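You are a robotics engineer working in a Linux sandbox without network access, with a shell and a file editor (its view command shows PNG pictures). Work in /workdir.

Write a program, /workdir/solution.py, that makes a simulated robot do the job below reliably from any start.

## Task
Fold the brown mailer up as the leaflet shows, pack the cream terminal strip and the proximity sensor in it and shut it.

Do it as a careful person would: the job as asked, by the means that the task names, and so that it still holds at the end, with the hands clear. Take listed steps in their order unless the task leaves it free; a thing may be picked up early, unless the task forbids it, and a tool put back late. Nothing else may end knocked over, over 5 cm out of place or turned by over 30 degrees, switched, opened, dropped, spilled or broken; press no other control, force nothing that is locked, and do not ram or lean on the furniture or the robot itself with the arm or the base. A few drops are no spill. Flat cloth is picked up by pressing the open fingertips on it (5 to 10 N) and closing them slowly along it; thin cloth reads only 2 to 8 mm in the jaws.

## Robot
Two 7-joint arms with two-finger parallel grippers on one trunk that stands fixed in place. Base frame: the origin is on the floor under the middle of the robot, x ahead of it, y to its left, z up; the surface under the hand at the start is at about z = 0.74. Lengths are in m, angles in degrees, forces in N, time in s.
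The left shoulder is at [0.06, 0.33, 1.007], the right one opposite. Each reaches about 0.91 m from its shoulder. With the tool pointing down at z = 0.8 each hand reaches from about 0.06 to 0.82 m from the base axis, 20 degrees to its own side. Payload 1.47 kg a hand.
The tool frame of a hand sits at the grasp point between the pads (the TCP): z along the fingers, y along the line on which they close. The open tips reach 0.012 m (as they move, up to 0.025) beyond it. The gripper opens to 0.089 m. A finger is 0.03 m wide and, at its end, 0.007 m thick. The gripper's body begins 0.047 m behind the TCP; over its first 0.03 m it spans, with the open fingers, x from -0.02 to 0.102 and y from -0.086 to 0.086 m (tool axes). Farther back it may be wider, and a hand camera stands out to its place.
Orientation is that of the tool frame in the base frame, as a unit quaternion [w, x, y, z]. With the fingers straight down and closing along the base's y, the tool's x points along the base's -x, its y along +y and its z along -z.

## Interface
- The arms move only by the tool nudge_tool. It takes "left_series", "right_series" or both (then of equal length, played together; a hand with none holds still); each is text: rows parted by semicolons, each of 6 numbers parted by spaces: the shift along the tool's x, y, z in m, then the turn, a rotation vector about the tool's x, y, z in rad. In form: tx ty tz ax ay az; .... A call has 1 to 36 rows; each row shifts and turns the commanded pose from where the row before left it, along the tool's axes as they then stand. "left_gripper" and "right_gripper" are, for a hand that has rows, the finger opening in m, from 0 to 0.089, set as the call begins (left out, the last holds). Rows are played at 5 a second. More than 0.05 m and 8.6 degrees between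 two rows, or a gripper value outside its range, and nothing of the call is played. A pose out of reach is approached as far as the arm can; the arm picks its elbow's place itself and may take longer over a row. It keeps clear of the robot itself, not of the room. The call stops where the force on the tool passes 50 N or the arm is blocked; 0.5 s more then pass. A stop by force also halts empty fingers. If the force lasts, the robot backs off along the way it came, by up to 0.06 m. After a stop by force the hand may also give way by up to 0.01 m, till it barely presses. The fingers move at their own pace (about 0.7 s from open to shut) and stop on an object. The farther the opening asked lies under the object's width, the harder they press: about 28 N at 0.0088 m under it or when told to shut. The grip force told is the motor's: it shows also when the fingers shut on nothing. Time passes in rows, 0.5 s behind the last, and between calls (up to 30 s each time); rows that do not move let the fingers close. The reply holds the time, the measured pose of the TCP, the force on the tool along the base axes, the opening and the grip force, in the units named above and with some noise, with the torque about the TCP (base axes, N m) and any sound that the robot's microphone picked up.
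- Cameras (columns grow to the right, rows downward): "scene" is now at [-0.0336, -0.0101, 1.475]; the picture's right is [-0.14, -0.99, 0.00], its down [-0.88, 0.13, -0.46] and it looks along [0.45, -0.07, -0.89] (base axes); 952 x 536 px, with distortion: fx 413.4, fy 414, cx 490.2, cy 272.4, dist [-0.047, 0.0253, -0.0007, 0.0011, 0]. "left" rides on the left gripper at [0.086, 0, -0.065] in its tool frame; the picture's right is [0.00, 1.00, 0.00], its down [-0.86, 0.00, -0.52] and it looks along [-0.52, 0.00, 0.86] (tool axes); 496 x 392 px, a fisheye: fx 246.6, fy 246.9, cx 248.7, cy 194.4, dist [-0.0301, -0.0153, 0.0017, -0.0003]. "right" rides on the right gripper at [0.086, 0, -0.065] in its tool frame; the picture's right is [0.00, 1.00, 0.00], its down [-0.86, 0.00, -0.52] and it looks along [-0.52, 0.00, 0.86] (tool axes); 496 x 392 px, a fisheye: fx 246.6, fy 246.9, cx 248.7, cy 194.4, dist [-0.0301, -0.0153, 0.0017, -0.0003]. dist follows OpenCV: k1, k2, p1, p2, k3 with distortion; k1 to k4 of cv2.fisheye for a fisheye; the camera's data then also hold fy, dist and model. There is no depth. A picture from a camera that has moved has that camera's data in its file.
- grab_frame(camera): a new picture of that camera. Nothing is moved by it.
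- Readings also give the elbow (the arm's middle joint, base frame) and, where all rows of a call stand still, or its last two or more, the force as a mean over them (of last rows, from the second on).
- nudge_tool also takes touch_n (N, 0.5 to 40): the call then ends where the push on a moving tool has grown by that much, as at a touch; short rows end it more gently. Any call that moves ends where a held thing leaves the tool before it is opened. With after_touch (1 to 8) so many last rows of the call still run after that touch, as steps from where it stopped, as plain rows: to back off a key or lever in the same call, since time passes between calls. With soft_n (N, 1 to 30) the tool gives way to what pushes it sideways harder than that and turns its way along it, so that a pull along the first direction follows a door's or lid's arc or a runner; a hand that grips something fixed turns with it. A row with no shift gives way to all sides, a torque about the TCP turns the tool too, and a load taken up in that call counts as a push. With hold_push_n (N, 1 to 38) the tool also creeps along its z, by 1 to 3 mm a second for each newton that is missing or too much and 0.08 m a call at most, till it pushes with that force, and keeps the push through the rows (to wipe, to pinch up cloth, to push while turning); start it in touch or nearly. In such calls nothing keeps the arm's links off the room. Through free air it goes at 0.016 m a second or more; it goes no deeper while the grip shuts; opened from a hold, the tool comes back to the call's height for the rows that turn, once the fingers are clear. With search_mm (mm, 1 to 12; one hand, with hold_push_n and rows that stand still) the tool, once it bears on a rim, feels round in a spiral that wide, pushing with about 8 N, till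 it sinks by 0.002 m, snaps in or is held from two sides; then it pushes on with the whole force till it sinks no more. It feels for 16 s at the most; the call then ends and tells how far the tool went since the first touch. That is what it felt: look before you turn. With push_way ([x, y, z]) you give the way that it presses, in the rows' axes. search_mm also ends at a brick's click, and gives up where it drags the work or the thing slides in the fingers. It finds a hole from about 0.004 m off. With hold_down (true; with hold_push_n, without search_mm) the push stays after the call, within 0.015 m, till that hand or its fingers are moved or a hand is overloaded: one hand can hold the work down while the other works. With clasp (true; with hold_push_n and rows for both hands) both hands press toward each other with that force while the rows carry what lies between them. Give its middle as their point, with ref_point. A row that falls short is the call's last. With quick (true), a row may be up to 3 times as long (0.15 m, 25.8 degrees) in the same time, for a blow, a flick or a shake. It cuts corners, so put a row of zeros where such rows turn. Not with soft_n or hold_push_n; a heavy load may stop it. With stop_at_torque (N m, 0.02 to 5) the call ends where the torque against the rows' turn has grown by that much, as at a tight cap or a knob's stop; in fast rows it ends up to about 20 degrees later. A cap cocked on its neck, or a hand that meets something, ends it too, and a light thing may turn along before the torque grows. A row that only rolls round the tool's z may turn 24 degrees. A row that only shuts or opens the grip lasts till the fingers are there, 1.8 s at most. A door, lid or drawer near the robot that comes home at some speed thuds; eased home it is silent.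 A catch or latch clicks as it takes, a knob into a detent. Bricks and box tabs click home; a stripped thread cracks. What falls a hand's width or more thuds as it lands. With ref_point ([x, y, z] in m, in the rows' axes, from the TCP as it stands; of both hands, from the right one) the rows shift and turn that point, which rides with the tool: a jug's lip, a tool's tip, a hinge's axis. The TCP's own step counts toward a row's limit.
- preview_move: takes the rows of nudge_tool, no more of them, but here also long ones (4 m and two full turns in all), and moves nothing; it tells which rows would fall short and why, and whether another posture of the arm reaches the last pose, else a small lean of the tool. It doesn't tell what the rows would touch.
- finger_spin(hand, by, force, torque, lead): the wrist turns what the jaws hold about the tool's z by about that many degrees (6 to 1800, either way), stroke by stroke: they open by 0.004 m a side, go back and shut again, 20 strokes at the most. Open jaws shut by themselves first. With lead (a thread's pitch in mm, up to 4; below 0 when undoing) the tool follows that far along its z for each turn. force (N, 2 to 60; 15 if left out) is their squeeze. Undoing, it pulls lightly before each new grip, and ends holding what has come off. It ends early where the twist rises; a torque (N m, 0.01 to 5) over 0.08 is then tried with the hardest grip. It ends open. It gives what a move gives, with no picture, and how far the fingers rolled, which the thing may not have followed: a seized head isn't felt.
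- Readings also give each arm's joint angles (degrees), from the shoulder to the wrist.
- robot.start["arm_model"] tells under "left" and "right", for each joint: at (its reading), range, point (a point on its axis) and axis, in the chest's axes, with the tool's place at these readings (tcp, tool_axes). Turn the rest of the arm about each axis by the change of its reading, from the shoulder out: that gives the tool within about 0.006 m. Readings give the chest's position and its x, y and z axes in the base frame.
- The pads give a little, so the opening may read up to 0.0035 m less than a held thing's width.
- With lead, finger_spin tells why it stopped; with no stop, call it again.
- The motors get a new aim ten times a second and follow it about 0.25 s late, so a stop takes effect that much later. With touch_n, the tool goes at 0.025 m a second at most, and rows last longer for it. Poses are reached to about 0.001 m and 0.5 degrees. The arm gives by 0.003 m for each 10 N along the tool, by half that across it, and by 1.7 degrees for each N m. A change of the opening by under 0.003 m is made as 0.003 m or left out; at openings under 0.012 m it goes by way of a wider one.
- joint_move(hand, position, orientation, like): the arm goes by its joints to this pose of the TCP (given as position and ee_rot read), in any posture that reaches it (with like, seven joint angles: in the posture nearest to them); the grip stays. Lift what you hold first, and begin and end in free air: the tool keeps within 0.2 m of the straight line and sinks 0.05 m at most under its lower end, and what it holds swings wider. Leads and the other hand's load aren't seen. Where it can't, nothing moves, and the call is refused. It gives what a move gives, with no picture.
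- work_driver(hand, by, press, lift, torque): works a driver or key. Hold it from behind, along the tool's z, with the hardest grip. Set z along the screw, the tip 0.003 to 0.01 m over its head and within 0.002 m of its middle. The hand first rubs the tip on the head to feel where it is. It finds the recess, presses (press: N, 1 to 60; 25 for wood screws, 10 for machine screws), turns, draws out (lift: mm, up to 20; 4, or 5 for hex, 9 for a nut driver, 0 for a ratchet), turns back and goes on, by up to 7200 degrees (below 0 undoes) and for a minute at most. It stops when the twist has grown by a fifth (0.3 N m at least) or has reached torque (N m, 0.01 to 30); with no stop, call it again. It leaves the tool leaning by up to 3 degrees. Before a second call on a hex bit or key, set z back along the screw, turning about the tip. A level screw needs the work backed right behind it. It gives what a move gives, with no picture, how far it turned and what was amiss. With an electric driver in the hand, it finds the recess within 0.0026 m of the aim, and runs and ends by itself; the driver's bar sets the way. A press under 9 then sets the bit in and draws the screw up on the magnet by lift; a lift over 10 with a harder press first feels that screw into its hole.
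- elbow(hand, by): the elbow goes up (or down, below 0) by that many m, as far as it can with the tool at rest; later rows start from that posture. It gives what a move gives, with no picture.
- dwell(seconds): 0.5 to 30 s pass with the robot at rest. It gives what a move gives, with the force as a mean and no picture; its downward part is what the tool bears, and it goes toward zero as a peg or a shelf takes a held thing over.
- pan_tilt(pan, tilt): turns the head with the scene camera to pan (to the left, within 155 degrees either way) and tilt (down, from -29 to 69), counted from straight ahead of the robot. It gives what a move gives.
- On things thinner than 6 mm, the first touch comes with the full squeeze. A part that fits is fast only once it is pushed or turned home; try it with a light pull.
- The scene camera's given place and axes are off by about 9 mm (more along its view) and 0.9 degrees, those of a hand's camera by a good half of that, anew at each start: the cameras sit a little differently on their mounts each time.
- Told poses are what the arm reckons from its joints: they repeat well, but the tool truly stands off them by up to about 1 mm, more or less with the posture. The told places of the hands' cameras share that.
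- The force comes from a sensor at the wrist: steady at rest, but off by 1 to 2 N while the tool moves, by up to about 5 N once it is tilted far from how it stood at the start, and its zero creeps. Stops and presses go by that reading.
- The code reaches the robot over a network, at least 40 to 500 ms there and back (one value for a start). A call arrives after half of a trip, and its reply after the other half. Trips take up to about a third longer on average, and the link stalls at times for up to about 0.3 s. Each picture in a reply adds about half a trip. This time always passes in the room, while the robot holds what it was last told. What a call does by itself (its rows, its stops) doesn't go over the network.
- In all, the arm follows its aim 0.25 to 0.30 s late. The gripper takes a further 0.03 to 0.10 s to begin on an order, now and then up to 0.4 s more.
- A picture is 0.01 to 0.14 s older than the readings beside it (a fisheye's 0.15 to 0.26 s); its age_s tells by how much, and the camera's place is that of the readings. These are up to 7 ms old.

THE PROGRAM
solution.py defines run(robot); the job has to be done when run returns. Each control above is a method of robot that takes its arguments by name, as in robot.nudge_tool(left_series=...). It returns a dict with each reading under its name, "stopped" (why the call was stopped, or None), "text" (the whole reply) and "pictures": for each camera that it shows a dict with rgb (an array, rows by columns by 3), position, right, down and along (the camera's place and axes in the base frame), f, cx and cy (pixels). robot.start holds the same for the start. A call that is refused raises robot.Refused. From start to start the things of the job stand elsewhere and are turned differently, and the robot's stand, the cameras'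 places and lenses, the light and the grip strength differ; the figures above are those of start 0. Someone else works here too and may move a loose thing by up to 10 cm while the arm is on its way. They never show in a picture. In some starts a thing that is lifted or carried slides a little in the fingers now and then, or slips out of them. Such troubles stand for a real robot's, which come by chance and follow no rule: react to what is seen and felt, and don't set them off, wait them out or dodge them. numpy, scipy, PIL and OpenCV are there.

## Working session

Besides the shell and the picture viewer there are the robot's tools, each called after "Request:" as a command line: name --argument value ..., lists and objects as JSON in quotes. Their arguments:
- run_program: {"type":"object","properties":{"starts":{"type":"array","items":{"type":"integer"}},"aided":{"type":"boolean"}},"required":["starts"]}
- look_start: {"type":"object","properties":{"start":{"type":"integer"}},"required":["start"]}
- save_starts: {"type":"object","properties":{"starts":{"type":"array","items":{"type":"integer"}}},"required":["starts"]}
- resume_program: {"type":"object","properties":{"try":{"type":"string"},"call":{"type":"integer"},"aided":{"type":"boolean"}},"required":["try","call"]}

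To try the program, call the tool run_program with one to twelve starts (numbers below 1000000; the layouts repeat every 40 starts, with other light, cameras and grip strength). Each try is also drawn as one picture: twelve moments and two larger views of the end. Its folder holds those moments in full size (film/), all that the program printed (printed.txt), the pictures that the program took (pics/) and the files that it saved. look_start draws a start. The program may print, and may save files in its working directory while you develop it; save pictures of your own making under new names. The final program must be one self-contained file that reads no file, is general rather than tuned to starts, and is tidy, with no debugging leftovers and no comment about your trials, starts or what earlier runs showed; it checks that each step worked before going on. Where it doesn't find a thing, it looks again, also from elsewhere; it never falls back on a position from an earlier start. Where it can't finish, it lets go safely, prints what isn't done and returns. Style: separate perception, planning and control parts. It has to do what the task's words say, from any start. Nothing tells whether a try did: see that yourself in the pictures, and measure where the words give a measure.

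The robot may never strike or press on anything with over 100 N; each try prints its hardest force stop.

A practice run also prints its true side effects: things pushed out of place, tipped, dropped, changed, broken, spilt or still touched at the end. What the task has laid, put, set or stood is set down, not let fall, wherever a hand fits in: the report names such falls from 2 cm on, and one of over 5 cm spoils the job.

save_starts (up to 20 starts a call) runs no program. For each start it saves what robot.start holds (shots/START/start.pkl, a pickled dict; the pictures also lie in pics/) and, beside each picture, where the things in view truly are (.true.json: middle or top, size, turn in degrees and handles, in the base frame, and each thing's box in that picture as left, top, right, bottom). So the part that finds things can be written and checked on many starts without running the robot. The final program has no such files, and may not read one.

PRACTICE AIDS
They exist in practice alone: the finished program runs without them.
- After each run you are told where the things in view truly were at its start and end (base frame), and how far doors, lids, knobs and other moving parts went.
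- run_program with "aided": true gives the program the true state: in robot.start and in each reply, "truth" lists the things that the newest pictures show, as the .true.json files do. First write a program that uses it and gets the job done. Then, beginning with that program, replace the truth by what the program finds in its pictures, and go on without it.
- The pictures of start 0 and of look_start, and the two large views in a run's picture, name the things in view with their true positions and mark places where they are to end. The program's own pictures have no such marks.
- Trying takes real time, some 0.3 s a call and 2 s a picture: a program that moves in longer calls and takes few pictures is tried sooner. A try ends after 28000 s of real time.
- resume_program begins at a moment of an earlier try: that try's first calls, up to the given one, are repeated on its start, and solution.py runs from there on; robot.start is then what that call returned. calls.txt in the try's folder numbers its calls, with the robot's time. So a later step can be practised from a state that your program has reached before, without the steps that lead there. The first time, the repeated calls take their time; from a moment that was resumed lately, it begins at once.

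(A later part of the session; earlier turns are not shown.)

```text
truly, at the end (base frame, m): grey t-shirt middle [0.557, 0.517, 0.784], its own corners (two of the hem, then the upper outer ends) [[0.566, 0.423, 0.744], [0.538, 0.527, 0.742], [0.686, 0.436, 0.752], [0.498, 0.448, 0.741]], the middle of its top edge [0.59, 0.627, 0.744], 12% lying open; yellow cloth middle [0.516, -0.43, 0.757], its own corners [[0.617, -0.404, 0.748], [0.596, -0.485, 0.741], [0.464, -0.465, 0.741], [0.467, -0.329, 0.741]], 29% lying open; brown mailer left wall top middle [0.398, 0.15, 0.805], turned to 88.4 degrees (shut 90.0, open 0.0); brown mailer right wall top middle [0.424, -0.029, 0.805], turned to 82.9 degrees (shut 90.0, open 0.0); brown mailer left outer wall middle [0.397, 0.153, 0.773], turned to 89.6 degrees (shut 90.0, open 0.0); brown mailer left inner wall middle [0.398, 0.146, 0.774], turned to 90.9 degrees (shut 90.0, open 0.0); brown mailer right outer wall middle [0.425, -0.032, 0.773], turned to 89.6 degrees (shut 90.0, open 0.0); brown mailer right inner wall middle [0.424, -0.025, 0.774], turned to 96.4 degrees (shut 90.0, open 0.0); brown mailer lid middle [0.412, 0.061, 0.802], turned to 91.5 degrees (shut 90.0, open 0.0); brown mailer front wall middle [0.355, 0.052, 0.773], turned to 89.4 degrees (shut 90.0, open 0.0)
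truly, parts that move: brown mailer right lid wing turns from 90 (shut) to 0 (open) degrees: 0 at the start, 0 to 172 on the way, 103.2 at the end; brown mailer right back ear turns from 90 (shut) to 0 (open) degrees: 0 at the start, -4.6 to 131.7 on the way, 89.5 at the end; brown mailer lid turns from 90 (shut) to 0 (open) degrees: -0 at the start, -1.3 to 91.5 on the way, 91.5 at the end; brown mailer back wall turns from 90 (shut) to 0 (open) degrees: -0 at the start, -0 to 137.8 on the way, 90.9 at the end; brown mailer right outer wall turns from 90 (shut) to 0 (open) degrees: -0 at the start, -0 to 90.4 on the way, 89.6 at the end; brown mailer right wall top turns from 90 (shut) to 0 (open) degrees: 0 at the start, 0 to 98.9 on the way, 82.9 at the end; brown mailer tuck flap turns from 90 (shut) to 0 (open) degrees: -0 at the start, -1.2 to 121.7 on the way, 88.1 at the end; brown mailer right inner wall turns from 90 (shut) to 0 (open) degrees: 0 at the start, 0 to 110 on the way, 96.4 at the end
The mailer is folded, packed and shut.

start 296: the program ran to its end; ended at 798 s after 296 calls; force stops 0; side effects: pressed on wallx- with the arm or base; picture: runs/078_start296/film.png
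truly, at the start (base frame, m): brown mailer middle [0.595, 0.032, 0.741], turned -72.0 degrees; cream terminal strip middle [0.627, 0.361, 0.748], turned 45.0 degrees; brown mailer inside top [0.599, 0.033, 0.743], turned -72.0 degrees; proximity sensor middle [0.624, -0.271, 0.752], turned -71.0 degrees; brown mailer left inner wall middle [0.534, 0.216, 0.741], turned to 0.0 degrees (shut 90.0, open 0.0); brown mailer left wall top middle [0.544, 0.183, 0.741], turned to 0.0 degrees (shut 90.0, open 0.0); brown mailer left outer wall middle [0.556, 0.15, 0.741], turned to -0.0 degrees (shut 90.0, open 0.0); brown mailer left front ear middle [0.477, 0.113, 0.741], turned to -0.0 degrees (shut 90.0, open 0.0); brown mailer left back ear middle [0.641, 0.168, 0.741], turned to 0.0 degrees (shut 90.0, open 0.0); brown mailer front wall middle [0.512, 0.004, 0.741], turned to 0.0 degrees (shut 90.0, open 0.0); brown mailer left lid wing middle [0.728, 0.187, 0.741], turned to 0.0 degrees (shut 90.0, open 0.0); brown mailer back wall middle [0.679, 0.06, 0.741], turned to -0.0 degrees (shut 90.0, open 0.0); brown mailer lid middle [0.761, 0.087, 0.741], turned to -0.0 degrees (shut 90.0, open 0.0)
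truly, at the end (base frame, m): brown mailer middle [0.511, 0.012, 0.741], turned -82.0 degrees; cream terminal strip middle [0.51, 0.033, 0.751], turned 8.0 degrees; brown mailer inside top [0.515, 0.013, 0.743], turned -82.0 degrees; proximity sensor middle [0.525, -0.014, 0.755], turned 8.0 degrees; brown mailer right lid wing middle [0.582, -0.084, 0.86], turned to 0.2 degrees (shut 90.0, open 0.0); brown mailer left lid wing middle [0.554, 0.124, 0.86], turned to 0.1 degrees (shut 90.0, open 0.0); brown mailer right wall top middle [0.523, -0.077, 0.805], turned to 80.7 degrees (shut 90.0, open 0.0); brown mailer left wall top middle [0.499, 0.101, 0.805], turned to 81.9 degrees (shut 90.0, open 0.0); brown mailer right outer wall middle [0.524, -0.081, 0.773], turned to 89.6 degrees (shut 90.0, open 0.0); brown mailer right inner wall middle [0.523, -0.074, 0.775], turned to 98.5 degrees (shut 90.0, open 0.0); brown mailer tuck flap middle [0.567, 0.02, 0.942], turned to 1.4 degrees (shut 90.0, open 0.0); brown mailer left outer wall middle [0.498, 0.105, 0.773], turned to 89.6 degrees (shut 90.0, open 0.0); brown mailer left inner wall middle [0.499, 0.098, 0.774], turned to 97.4 degrees (shut 90.0, open 0.0); brown mailer lid middle [0.568, 0.02, 0.859], turned to 0.7 degrees (shut 90.0, open 0.0); yellow cloth middle [0.766, -0.379, 0.757], its own corners [[0.867, -0.354, 0.748], [0.846, -0.434, 0.741], [0.714, -0.415, 0.741], [0.717, -0.279, 0.741]], 29% lying open
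truly, parts that move: brown mailer left inner wall turns from 90 (shut) to 0 (open) degrees: 0 at the start, 0 to 109 on the way, 97.4 at the end; brown mailer left wall top turns from 90 (shut) to 0 (open) degrees: 0 at the start, 0 to 99.2 on the way, 81.9 at the end; brown mailer left outer wall turns from 90 (shut) to 0 (open) degrees: -0 at the start, -0 to 90.4 on the way, 89.6 at the end; brown mailer left front ear turns from 90 (shut) to 0 (open) degrees: -0 at the start, -12.9 to 147 on the way, 89.5 at the end; brown mailer left back ear turns from 90 (shut) to 0 (open) degrees: 0 at the start, -5.7 to 136.7 on the way, 89.5 at the end; brown mailer front wall turns from 90 (shut) to 0 (open) degrees: 0 at the start, 0 to 142.6 on the way, 89.8 at the end; brown mailer left lid wing turns from 90 (shut) to 0 (open) degrees: 0 at the start, 0 to 0.2 on the way, 0.1 at the end; brown mailer back wall turns from 90 (shut) to 0 (open) degrees: -0 at the start, -0 to 138.5 on the way, 89.1 at the end
Stopped: the right hand was held up: stopped in row 10 (right hand): the arm was blocked (forearm on something outside); the commanded pose is now the measured one. Not done: pack the parts; fold the wings and the tuck; shut the lid.

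start 300: the program ran to its end; ended at 912 s after 375 calls; force stops 0; side effects: none; picture: runs/078_start300/film.png
truly, at the start (base frame, m): brown mailer middle [0.375, -0.201, 0.741], turned -126.0 degrees; cream terminal strip middle [0.363, 0.234, 0.748], turned 133.0 degrees; brown mailer inside top [0.379, -0.203, 0.743], turned -126.0 degrees; proximity sensor middle [0.338, -0.454, 0.752], turned -102.0 degrees; brown mailer left inner wall middle [0.488, -0.043, 0.741], turned to 0.0 degrees (shut 90.0, open 0.0); brown mailer left wall top middle [0.468, -0.071, 0.741], turned to 0.0 degrees (shut 90.0, open 0.0); brown mailer left outer wall middle [0.448, -0.099, 0.741], turned to -0.0 degrees (shut 90.0, open 0.0); brown mailer left front ear middle [0.372, -0.057, 0.741], turned to -0.0 degrees (shut 90.0, open 0.0); yellow cloth middle [0.516, -0.579, 0.757], its own corners [[0.617, -0.554, 0.748], [0.597, -0.634, 0.741], [0.464, -0.615, 0.741], [0.467, -0.479, 0.741]], 29% lying open; brown mailer right lid wing middle [0.456, -0.389, 0.741], turned to 0.0 degrees (shut 90.0, open 0.0); brown mailer left back ear middle [0.513, -0.158, 0.741], turned to 0.0 degrees (shut 90.0, open 0.0); brown mailer right back ear middle [0.379, -0.345, 0.741], turned to 0.0 degrees (shut 90.0, open 0.0); brown mailer front wall middle [0.304, -0.15, 0.741], turned to 0.0 degrees (shut 90.0, open 0.0); brown mailer tuck flap middle [0.585, -0.351, 0.741], turned to -0.0 degrees (shut 90.0, open 0.0); brown mailer lid middle [0.517, -0.303, 0.741], turned to -0.0 degrees (shut 90.0, open 0.0); brown mailer left lid wing middle [0.579, -0.217, 0.741], turned to 0.0 degrees (shut 90.0, open 0.0)
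truly, at the end (base frame, m): brown mailer middle [0.421, -0.044, 0.741], turned -84.0 degrees; grey t-shirt middle [0.557, 0.367, 0.784], its own corners (two of the hem, then the upper outer ends) [[0.566, 0.273, 0.744], [0.538, 0.378, 0.742], [0.686, 0.287, 0.752], [0.497, 0.298, 0.741]], the middle of its top edge [0.589, 0.478, 0.744], 12% lying open; brown mailer right wall top middle [0.431, -0.134, 0.805], turned to 86.1 degrees (shut 90.0, open 0.0); brown mailer left wall top middle [0.411, 0.046, 0.805], turned to 88.8 degrees (shut 90.0, open 0.0); yellow cloth middle [0.516, -0.579, 0.757], its own corners [[0.617, -0.554, 0.748], [0.597, -0.634, 0.741], [0.464, -0.615, 0.741], [0.467, -0.479, 0.741]], 29% lying open; brown mailer right outer wall middle [0.431, -0.137, 0.773], turned to 89.6 degrees (shut 90.0, open 0.0); brown mailer left outer wall middle [0.411, 0.049, 0.773], turned to 89.6 degrees (shut 90.0, open 0.0); brown mailer right inner wall middle [0.43, -0.13, 0.774], turned to 93.2 degrees (shut 90.0, open 0.0); brown mailer left inner wall middle [0.412, 0.042, 0.774], turned to 90.5 degrees (shut 90.0, open 0.0); brown mailer lid middle [0.422, -0.044, 0.802], turned to 91.4 degrees (shut 90.0, open 0.0); folded grey t-shirt middle [0.403, 0.631, 0.769], turned -89.0 degrees; brown mailer front wall middle [0.365, -0.05, 0.773], turned to 89.4 degrees (shut 90.0, open 0.0)
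truly, parts that move: brown mailer left inner wall turns from 90 (shut) to 0 (open) degrees: 0 at the start, 0 to 109.3 on the way, 90.5 at the end; brown mailer left wall top turns from 90 (shut) to 0 (open) degrees: 0 at the start, 0 to 98.7 on the way, 88.8 at the end; brown mailer left outer wall turns from 90 (shut) to 0 (open) degrees: -0 at the start, -0 to 90.4 on the way, 89.6 at the end; brown mailer left front ear turns from 90 (shut) to 0 (open) degrees: -0 at the start, -11.4 to 149.3 on the way, 89.5 at the end; brown mailer right lid wing turns from 90 (shut) to 0 (open) degrees: 0 at the start, -6.2 to 172 on the way, 103.2 at the end; brown mailer left back ear turns from 90 (shut) to 0 (open) degrees: 0 at the start, -3.9 to 134.8 on the way, 89.5 at the end; brown mailer right back ear turns from 90 (shut) to 0 (open) degrees: 0 at the start, -3.9 to 138.9 on the way, 89.5 at the end; brown mailer front wall turns from 90 (shut) to 0 (open) degrees: 0 at the start, 0 to 141.9 on the way, 89.4 at the end
The mailer is folded, packed and shut.

start 303: the program ran to its end; ended at 987 s after 415 calls; force stops 0; side effects: none; picture: runs/078_start303/film.png
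truly, at the start (base frame, m): brown mailer middle [0.381, 0.003, 0.741], turned -93.0 degrees; cream terminal strip middle [0.362, 0.389, 0.748], turned -164.0 degrees; brown mailer inside top [0.385, 0.003, 0.743], turned -93.0 degrees; proximity sensor middle [0.364, -0.311, 0.752], turned -115.0 degrees; brown mailer left wall top middle [0.388, 0.163, 0.741], turned to 0.0 degrees (shut 90.0, open 0.0); brown mailer left inner wall middle [0.39, 0.197, 0.741], turned to 0.0 degrees (shut 90.0, open 0.0); brown mailer left outer wall middle [0.387, 0.128, 0.741], turned to -0.0 degrees (shut 90.0, open 0.0); brown mailer left back ear middle [0.473, 0.114, 0.741], turned to 0.0 degrees (shut 90.0, open 0.0); brown mailer right inner wall middle [0.372, -0.191, 0.741], turned to 0.0 degrees (shut 90.0, open 0.0); brown mailer right wall top middle [0.374, -0.156, 0.741], turned to 0.0 degrees (shut 90.0, open 0.0); brown mailer right outer wall middle [0.376, -0.121, 0.741], turned to -0.0 degrees (shut 90.0, open 0.0); brown mailer right back ear middle [0.463, -0.115, 0.741], turned to 0.0 degrees (shut 90.0, open 0.0); brown mailer left front ear middle [0.3, 0.122, 0.741], turned to -0.0 degrees (shut 90.0, open 0.0); brown mailer left lid wing middle [0.56, 0.101, 0.741], turned to 0.0 degrees (shut 90.0, open 0.0); brown mailer right lid wing middle [0.551, -0.109, 0.741], turned to 0.0 degrees (shut 90.0, open 0.0); brown mailer back wall middle [0.469, 0.0, 0.741], turned to -0.0 degrees (shut 90.0, open 0.0)
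truly, at the end (base frame, m): brown mailer middle [0.441, 0.147, 0.741], turned -77.0 degrees; cream terminal strip middle [0.441, 0.173, 0.751], turned -165.0 degrees; brown mailer inside top [0.445, 0.148, 0.743], turned -77.0 degrees; proximity sensor middle [0.457, 0.13, 0.755], turned 19.0 degrees; grey t-shirt middle [0.557, 0.517, 0.784], its own corners (two of the hem, then the upper outer ends) [[0.565, 0.423, 0.744], [0.538, 0.528, 0.742], [0.686, 0.437, 0.752], [0.497, 0.448, 0.741]], the middle of its top edge [0.589, 0.628, 0.744], 12% lying open; brown mailer left lid wing middle [0.428, 0.223, 0.835], turned to 103.1 degrees (shut 90.0, open 0.0); brown mailer left wall top middle [0.421, 0.235, 0.805], turned to 83.1 degrees (shut 90.0, open 0.0); brown mailer left outer wall middle [0.42, 0.238, 0.773], turned to 89.6 degrees (shut 90.0, open 0.0); brown mailer left inner wall middle [0.422, 0.232, 0.774], turned to 96.2 degrees (shut 90.0, open 0.0); brown mailer tuck flap middle [0.405, 0.139, 0.882], turned to 72.7 degrees (shut 90.0, open 0.0); yellow cloth middle [0.516, -0.429, 0.757], its own corners [[0.617, -0.404, 0.748], [0.596, -0.484, 0.741], [0.464, -0.465, 0.741], [0.467, -0.329, 0.741]], 29% lying open; brown mailer lid middle [0.463, 0.153, 0.848], turned to 36.6 degrees (shut 90.0, open 0.0); brown mailer right lid wing middle [0.463, 0.074, 0.835], turned to 103.1 degrees (shut 90.0, open 0.0); brown mailer right wall top middle [0.462, 0.06, 0.805], turned to 84.5 degrees (shut 90.0, open 0.0); brown mailer right outer wall middle [0.463, 0.056, 0.773], turned to 89.6 degrees (shut 90.0, open 0.0); brown mailer front wall middle [0.386, 0.134, 0.773], turned to 89.4 degrees (shut 90.0, open 0.0)
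truly, parts that move: brown mailer left wall top turns from 90 (shut) to 0 (open) degrees: 0 at the start, 0 to 99.5 on the way, 83.1 at the end; brown mailer left inner wall turns from 90 (shut) to 0 (open) degrees: 0 at the start, 0 to 109.5 on the way, 96.2 at the end; brown mailer left outer wall turns from 90 (shut) to 0 (open) degrees: -0 at the start, -0 to 90.4 on the way, 89.6 at the end; brown mailer left back ear turns from 90 (shut) to 0 (open) degrees: 0 at the start, -5.1 to 135.9 on the way, 89.5 at the end; brown mailer right inner wall turns from 90 (shut) to 0 (open) degrees: 0 at the start, 0 to 109.7 on the way, 94.8 at the end; brown mailer right wall top turns from 90 (shut) to 0 (open) degrees: 0 at the start, 0 to 98.2 on the way, 84.5 at the end; brown mailer right outer wall turns from 90 (shut) to 0 (open) degrees: -0 at the start, -0 to 90.4 on the way, 89.6 at the end; brown mailer right back ear turns from 90 (shut) to 0 (open) degrees: 0 at the start, -5.1 to 137.1 on the way, 89.5 at the end
The mailer is folded, packed and shut.
```

View /workdir/runs/078_start296/film.png

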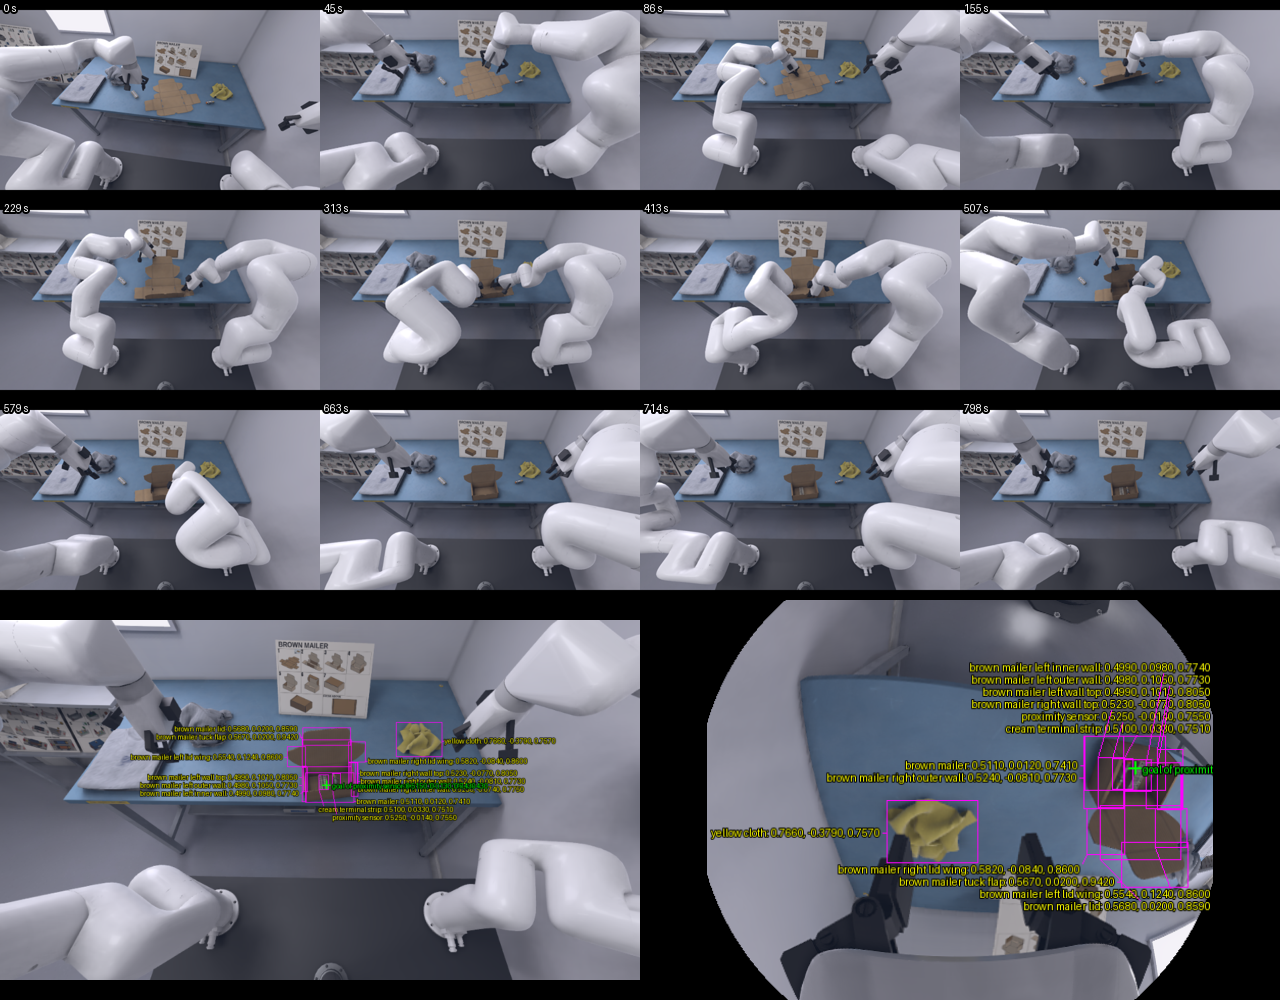

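View /workdir/runs/078_start303/film.png

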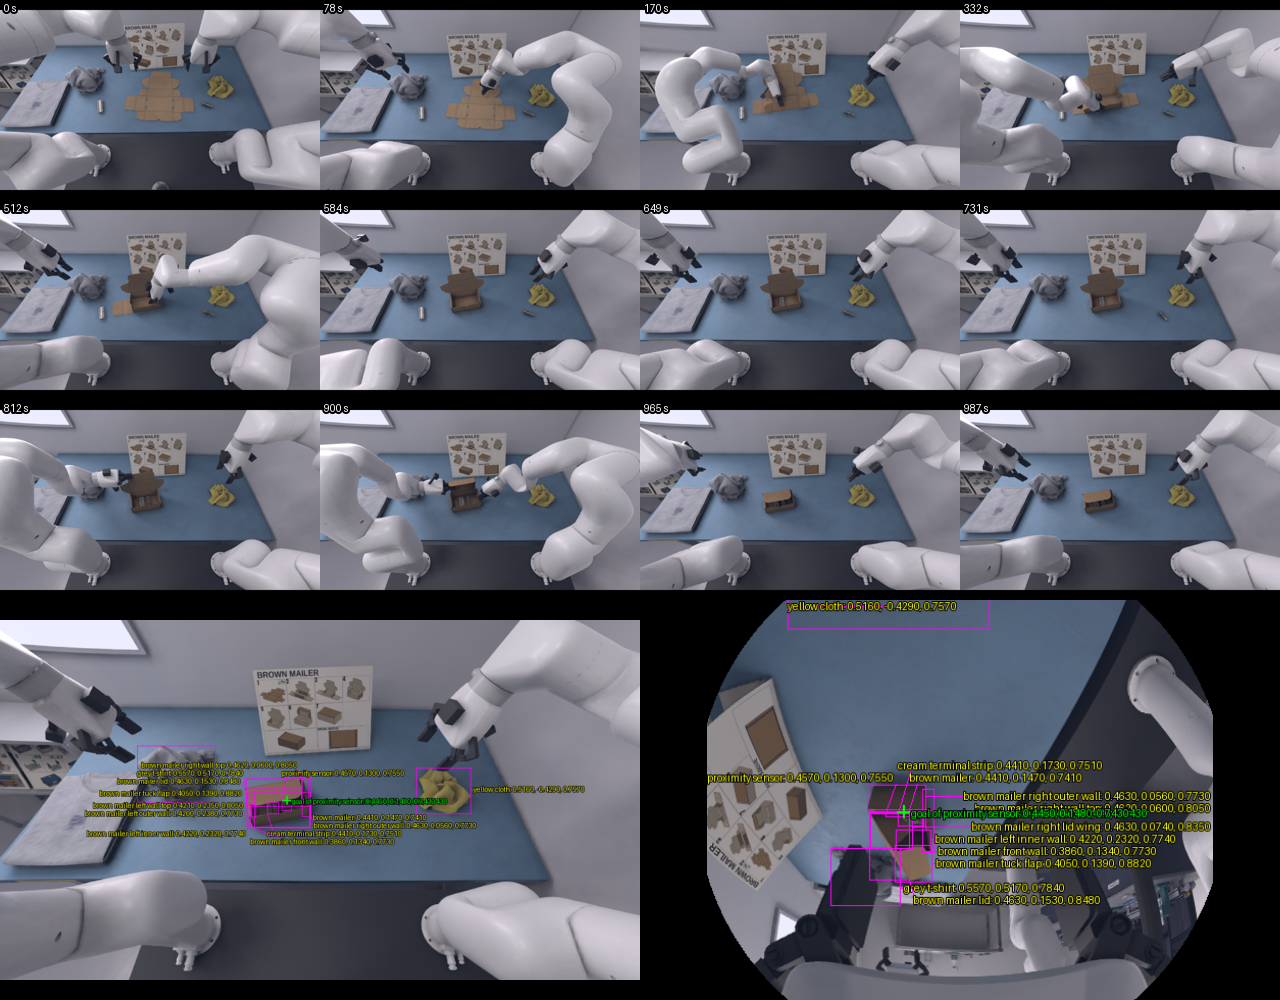

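```bash
cd /workdir; cat src/e_postures.py src/f_control.py
```

```text
# ======================================================================================
# Planning: where to work, and the postures of the arms
# ======================================================================================

EDGE_MARGIN = 38


def choose_work_place(table, mailer):
    """A place for the mailer in easy reach, with room for its flaps, for the hands and for the drag there.

    The arms are alike, not mirrored, and share the work best with the mailer turned a little to the left.
    """
    def area_within(points, frame, boxes):
        return np.any([within(points, frame, *box) for box in boxes], axis=0).sum() * WORKSPACE.cell ** 2

    def cost(place):
        drag = [blend(mailer.frame, place.frame, share) for share in (0.25, 0.5, 0.75)]
        swept = sum(area_within(table.low, frame, [(64, 232), (100, 146)]) for frame in drag)
        crowded = (area_within(table.low, place.frame, [(75, 245), (135, 190)])
                   + area_within(table.tall, place.frame, [(215, 170), (110, 330)]))
        cramped = area_within(table.tall, place.frame, [(245, 200), (110, 470)])
        awkward = ((place.x - 475) / 35) ** 2 + (place.y / 90) ** 2 + ((place.yaw - 6 - place.y / 50) / 3) ** 2
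        return awkward + swept / 200 + crowded / 100 + cramped / 3000

    first = max(410, table.edge + EDGE_MARGIN + HALF_DEPTH)
    places = product(first + np.arange(0, 110, 12), range(-180, 181, 15), (0, 3, 6, 9))
    return min((Mailer(*place) for place in places), key=cost)


ARM_RADII = np.array([60, 60, 62, 55, 50, 50, 55, 48, 45, 50, 42, 28])
HEAD_POST = (-70.0, 0.0, 40.0)


def fold_margin(joints):
    """How much farther the elbow can fold before the wrist meets the upper arm, whose housing bulges to one side."""
    upper, fore = cos_sin(np.maximum(joints[:, [2, 4]], 0))[1].T ** 2
    return 180 - upper * (12 + 11 * fore) - joints[:, 3]


class Arm:
    """An arm's kinematics, for many postures at once."""

    def __init__(self, start, side):
        model = start["arm_model"][NAME[side]]
        chest = pose_of(1000 * np.array(start["chest position"]), np.array(start["chest axes"]).T)
        axes = np.array(model["axis"]) @ chest[:3, :3].T
        self.zero, self.limits = np.array(model["at"]), np.array(model["range"])
        self.points = apply(chest, 1000 * np.array(model["point"]))
        self.axes = axes / np.linalg.norm(axes, axis=1, keepdims=True)
        tool_axes = Rotation.from_matrix(np.array(model["tool_axes"]).T).as_matrix()
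        self.tool = chest @ pose_of(1000 * np.array(model["tcp"]), tool_axes)

    def chain(self, joints):
        """The tool's position and rotation, and the point and axis of each joint."""
        rotation, shift, points, axes = np.tile(np.eye(3), (len(joints), 1, 1)), 0, [], []
        for point, axis, change in zip(self.points, self.axes, np.radians(joints - self.zero).T):
            points.append(rotation @ point + shift)
            axes.append(rotation @ axis)
            rotation = rotation @ Rotation.from_rotvec(np.outer(change, axis)).as_matrix()
            shift = points[-1] - rotation @ point
        return rotation @ self.tool[:3, 3] + shift, rotation @ self.tool[:3, :3], np.stack(points, 1), np.stack(axes, 1)

    def solve(self, joints, pose, rounds):
        """Moves postures to a pose by the least turn of the joints, as the robot does; also gives their miss."""
        for left in range(rounds, -1, -1):
            position, rotation, points, axes = self.chain(joints)
            miss = np.c_[pose[..., :3, 3] - position, 300 * rotvec(pose[..., :3, :3] @ rotation.transpose(0, 2, 1))]
            if not left:
                return joints, np.linalg.norm(miss, axis=1)
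            effect = np.concatenate([np.cross(axes, position[:, None] - points), 300 * axes], axis=2)
            damped = effect.transpose(0, 2, 1) @ effect + 20 * np.eye(6)
            change = np.degrees(effect @ np.linalg.solve(damped, miss[..., None]))[..., 0]
            change /= np.maximum(1, abs(change).max(axis=1, keepdims=True) / 20)
            joints = np.clip(joints + change, *self.limits.T)

    def postures(self, pose):
        """A spread of the postures that reach a pose without the upper arm twisted round."""
        seeds = [(shoulder, 20, twist, 100, forearm, 70, roll) for shoulder in range(-90, 91, 30)
                 for twist in (-70, -25, 25, 70) for forearm in (-60, 60) for roll in (-110, 0, 110)]
        joints, miss = self.solve(np.array(seeds, float), pose, 25)
        joints = joints[(miss < 1) & (abs(joints[:, 2]) < 85)]
        return joints[np.unique(np.round(joints / 25), axis=0, return_index=True)[1]]

    def balls(self, joints):
        """The middles of the balls, of ARM_RADII, that stand for the arm from the upper arm to the camera."""
        position, rotation, points, axes = self.chain(joints)
        shoulder, upper, elbow, wrist = points[:, 0], points[:, 2], points[:, 3], points[:, 4]
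        fore = wrist + axes[:, 4] * ((elbow - wrist) * axes[:, 4]).sum(axis=1, keepdims=True)
        hand = [position + rotation @ spot for spot in ((0, 0, -247), (0, 0, -175), (0, 0, -100), (0, 0, -35), (88, 0, -82))]
        return np.stack([(shoulder + upper) / 2, upper, elbow, 0.8 * fore + 0.2 * wrist, 0.55 * fore + 0.45 * wrist,
                         0.3 * fore + 0.7 * wrist, wrist, *hand], axis=1)


@dataclass(frozen=True)
class Option:
    """A way, with the arm's posture at home as it sets out and its posture at work, before it leaves."""
    cost: float
    way: dict
    at_home: np.ndarray
    at_work: np.ndarray


def least_cost(options):
    return min((option.cost for option in options), default=np.inf)


class Planner:
    """Chooses among ways, and the posture in which to begin one, by following them through in thought."""

    def __init__(self, start):
        self.arms = {side: Arm(start, side) for side in NAME}
        self.room, self.middle = (-650.0, 650.0), 0.0
        posts = [((*arm.points[0, :2], 68.0), TABLE_Z + 290) for arm in self.arms.values()] + [(HEAD_POST, TABLE_Z + 760)]
        self.body = np.array([(x, y, z, radius) for (x, y, radius), top in posts for z in np.arange(TABLE_Z, top, 55)])

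    def home(self, side, rotation):
        """The hand's pose out at its own side, where the arm can change its posture freely."""
        y = np.clip(side * max(300, side * self.middle + 390), self.room[0] + 240, self.room[1] - 240)
        return pose_of((*((410, y) + 120 * rotation[:2, 2]), TABLE_Z + 320), rotation)

    def balls(self, side, joints):
        """The balls (x, y, z, radius) that stand for an arm in one posture."""
        return np.c_[self.arms[side].balls(joints[None])[0], ARM_RADII]

    def wants(self, side, joints, other):
        """How much too near postures come to the body, the other arm, the table and its ends, and the joints' limits."""
        arm = self.arms[side]
        balls = arm.balls(joints)

        def clearance(things, first):
            distance = np.linalg.norm(balls[:, first:, None] - things[:, :3], axis=3)
            return (distance - ARM_RADII[first:, None] - things[:, 3]).min(axis=(1, 2))

        low, high = self.room
        inside = (np.minimum(balls[..., 1] - low, high - balls[..., 1]) - ARM_RADII).min(axis=1)
        height = (balls[:, :7, 2] - ARM_RADII[:7]).min(axis=1) - TABLE_Z
        margin = np.minimum(joints - arm.limits[:, 0], arm.limits[:, 1] - joints).min(axis=1)
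        return np.c_[(50 - clearance(self.body, 2)) / 25, (45 - clearance(self.balls(-side, other), 0)) / 12,
                     (40 - inside) / 20, (150 - height) / 50, (20 - margin) / 8,
                     (45 - joints[:, 3]) / 15, (25 - joints[:, 5]) / 15, (8 - fold_margin(joints)) / 3]

    def strain(self, side, joints, other):
        return (np.maximum(self.wants(side, joints, other), 0) ** 2).sum(axis=1)

    def stages(self, side, start, joints, count):
        """Even stages from start to each of several postures, with the tool on a straight line: poses, postures, misses."""
        arm, shares = self.arms[side], np.linspace(0, 1, count + 1)[:, None, None]
        between = (start + shares * (joints - start)).reshape(-1, 7)
        position, rotation = arm.chain(between)[:2]
        first, *_, last = position.reshape(count + 1, -1, 3)
        poses = np.tile(np.eye(4), (len(between), 1, 1))
        poses[:, :3, :3], poses[:, :3, 3] = rotation, (first + shares * (last - first)).reshape(-1, 3)
        return poses, *arm.solve(between, poses, 4)

    def swing(self, side, start, joints, other):
        """The cost of going by the joints from start to each of several postures."""
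        _, stages, miss = self.stages(side, start, joints, 8)
        strain = (self.strain(side, stages, other) + miss / 4).reshape(-1, len(joints))
        return strain.max(axis=0) - strain[0] + np.linalg.norm(joints - start, axis=1) / 1000

    def follow(self, side, joints, start, poses, other, exacting):
        """Takes several postures from the pose start through others: their worst strain, their travel, their ends.

        On an exacting leg the wrist has to stay well bent, because near straight the tool strays from its way.
        """
        worst, travel = np.zeros((2, len(joints)))
        for pose in densify(start, poses, 28, 7):
            moved, miss = self.arms[side].solve(joints, pose, 3)
            travel += np.linalg.norm(moved - joints, axis=1)
            joints = moved
            straight = exacting * (np.maximum(22 - joints[:, 5], 0) / 7) ** 2
            worst = np.maximum(worst, self.strain(side, joints, other) + straight + 2 * miss)
        return worst, travel, joints

    def options(self, side, ways, frame, start, others):
        """The options for going one of the ways from the posture start, best first; earlier ways are liked better.

        others tells how the other arm stands, from which leg on; None names the way out from home.
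        The arm never takes up a posture exactly, so each counts as the worst of itself and two neighbours.
        """
        arm, found = self.arms[side], []
        for number, way in enumerate(ways):
            legs = {name: [frame @ pose for pose in leg] for name, leg in way.items()}
            poses = sum(legs.values(), [])
            pose, other = self.home(side, poses[0][:3, :3]), others[None]
            at_home = arm.postures(pose)
            if not len(at_home):
                continue
            at_work = joints = arm.solve(np.vstack([at_home + (off, 0, 0, 0, 0, 0, 0) for off in (0, -8, 8)]), pose, 3)[0]
            costs, worst = np.tile(self.swing(side, start, at_home, other), 3) + number / 2, 0
            for name, leg in {**legs, "home": [self.home(side, poses[-1][:3, :3])]}.items():
                other, at_work = others.get(name, other), joints if name == "leave" else at_work
                strain, travel, joints = self.follow(side, joints, pose, leg, other, name in EXACTING)
                costs, worst, pose = costs + travel / 600, np.maximum(worst, strain), leg[-1]
            costs = (costs + worst).reshape(3, -1).max(axis=0)
            found += [Option(cost, way, *postures) for cost, *postures in zip(costs, at_home, at_work)]
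        return sorted(found, key=lambda option: option.cost)

    def making_room(self, side, options, ways, frame, other):
        """The best of a holding hand's options, ranked together with what the other hand has to do beside it."""
        def cost(holding, parked):
            return least_cost(self.options(-side, ways, frame, other, {None: holding, UNHELD: parked}))

        ranked, unhindered = [], options and cost(options[0].at_home, options[0].at_home)
        for option in options[:10]:
            if option.cost + unhindered + 1.5 < least_cost(ranked):
                ranked.append(replace(option, cost=option.cost + cost(option.at_work, option.at_home)))
        return sorted(ranked, key=lambda option: option.cost)


# ======================================================================================
# Control
# ======================================================================================

ROWS_A_CALL = 36


class Rig:
    """Turns poses into the robot's calls and keeps its latest readings."""

    def __init__(self, robot):
        self.robot, self.readings, self.clicks = robot, robot.start, 0
        self.aims = {side: self.pose(side) for side in NAME}

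    def read(self, side, name):
        return np.array(self.readings[f"{NAME[side]}_{name}"])

    def pose(self, side):
        w, x, y, z = self.read(side, "ee_rot")
        return pose_of(1000 * self.read(side, "position"), Rotation.from_quat([x, y, z, w]).as_matrix())

    def opening(self, side):
        return 1000 * float(self.read(side, "opening"))

    def force(self, side):
        return self.read(side, "wrist_force")

    def joints(self, side):
        return self.read(side, "joint angles")

    def call(self, control, **arguments):
        """Runs one of the robot's controls and gives why it stopped, or None."""
        try:
            self.readings = getattr(self.robot, control)(**arguments)
        except self.robot.Refused as refusal:
            raise Failed(f"the robot refused {control}: {refusal}") from refusal
        self.clicks += sum(line.count("click") for line in self.readings["text"].splitlines() if line.startswith("heard"))
        return self.readings["stopped"]

    def picture(self, camera):
        return self.robot.grab_frame(camera=camera)["pictures"][camera]

    def wait(self, seconds):
        self.call("dwell", seconds=seconds)

    def settle(self, side):
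        """Reckons further rows from where the tool is measured to be."""
        self.aims[side] = self.pose(side)

    def play(self, side, poses, grip=None, **options):
        """Plays one row for each pose and gives why the hand stopped, or None."""
        if grip is not None:
            options[f"{NAME[side]}_gripper"] = grip / 1000
        for first in range(0, len(poses), ROWS_A_CALL):
            part = poses[first:first + ROWS_A_CALL]
            steps = [np.linalg.solve(before, after) for before, after in zip([self.aims[side]] + part, part)]
            rows = [" ".join(f"{value:.6f}" for value in (*step[:3, 3] / 1000, *rotvec(step[:3, :3]))) for step in steps]
            stopped = self.call("nudge_tool", **{f"{NAME[side]}_series": "; ".join(rows)}, **options)
            self.aims[side] = part[-1]
            if "out of reach" in self.readings["text"]:
                stopped = stopped or (gap(self.pose(side), part[-1])[0] > 10 and "the pose is out of reach")
                self.settle(side)
            if stopped:
                self.settle(side)
                return stopped
        return None

    def move(self, side, poses, grip=None, step=20.0, turn_step=6.0):
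        """Goes through poses. A flap that leaves the open jaws is no reason to stop."""
        way = densify(self.aims[side], poses, step, turn_step)
        for _ in range(3):
            stopped = self.play(side, way, grip)
            if not stopped:
                return
            if "left the tool" not in stopped:
                break
            nearest = int(np.argmin([sum(gap(self.aims[side], pose)) for pose in way]))
            way = densify(self.aims[side], way[nearest:], step + 1, turn_step + 1)
        raise Failed(f"the {NAME[side]} hand was held up: {stopped}")

    def grip(self, side, opening):
        self.play(side, [self.aims[side]] * 2, opening)

    def touch(self, side, poses, force, step=2.5):
        """Goes gently through poses till the push has grown by force; tells whether it did."""
        return bool(self.play(side, densify(self.aims[side], poses, step, 3), touch_n=force))

    def push(self, side, poses, force, way, **options):
        """Plays rows while the tool keeps up a push along a way given in the base frame."""
        along = self.aims[side][:3, :3].T @ way / np.linalg.norm(way)
        return self.play(side, poses, hold_push_n=float(force), push_way=along.tolist(), **options)

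    def press_down(self, side, force):
        """Keeps pressing down where the tool is, while the other hand works."""
        self.push(side, [self.aims[side]] * 5, force, (0, 0, -1), hold_down=True)
        self.settle(side)

    def swing(self, side, pose, joints):
        """Goes to a pose by the joints, into the posture nearest to the one given."""
        x, y, z, w = Rotation.from_matrix(pose[:3, :3]).as_quat().tolist()
        stopped = self.call("joint_move", hand=NAME[side], position=(pose[:3, 3] / 1000).tolist(),
                            orientation=[w, x, y, z], like=joints.tolist())
        self.settle(side)
        if stopped:
            raise Failed(f"the {NAME[side]} arm was held up: {stopped}")


class Trip:
    """A hand on a way, which is laid out in a frame."""

    def __init__(self, rig, side, way, frame):
        self.rig, self.side, self.way, self.frame = rig, side, way, frame

    def poses(self, *legs):
        return [self.frame @ pose for leg in legs for pose in self.way[leg]]

    def go(self, *legs, **options):
        self.rig.move(self.side, self.poses(*legs), **options)

    def grip(self, opening):
        """Sets the jaws and gives the opening that they come to."""
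        self.rig.grip(self.side, opening)
        return self.rig.opening(self.side)

    def touch(self, leg, force):
        """Feels along a leg; gives how far above its end the touch came, or None."""
        poses = self.poses(leg)
        if self.rig.touch(self.side, poses, force):
            return self.rig.pose(self.side)[2, 3] - poses[-1][2, 3]
        return None
```

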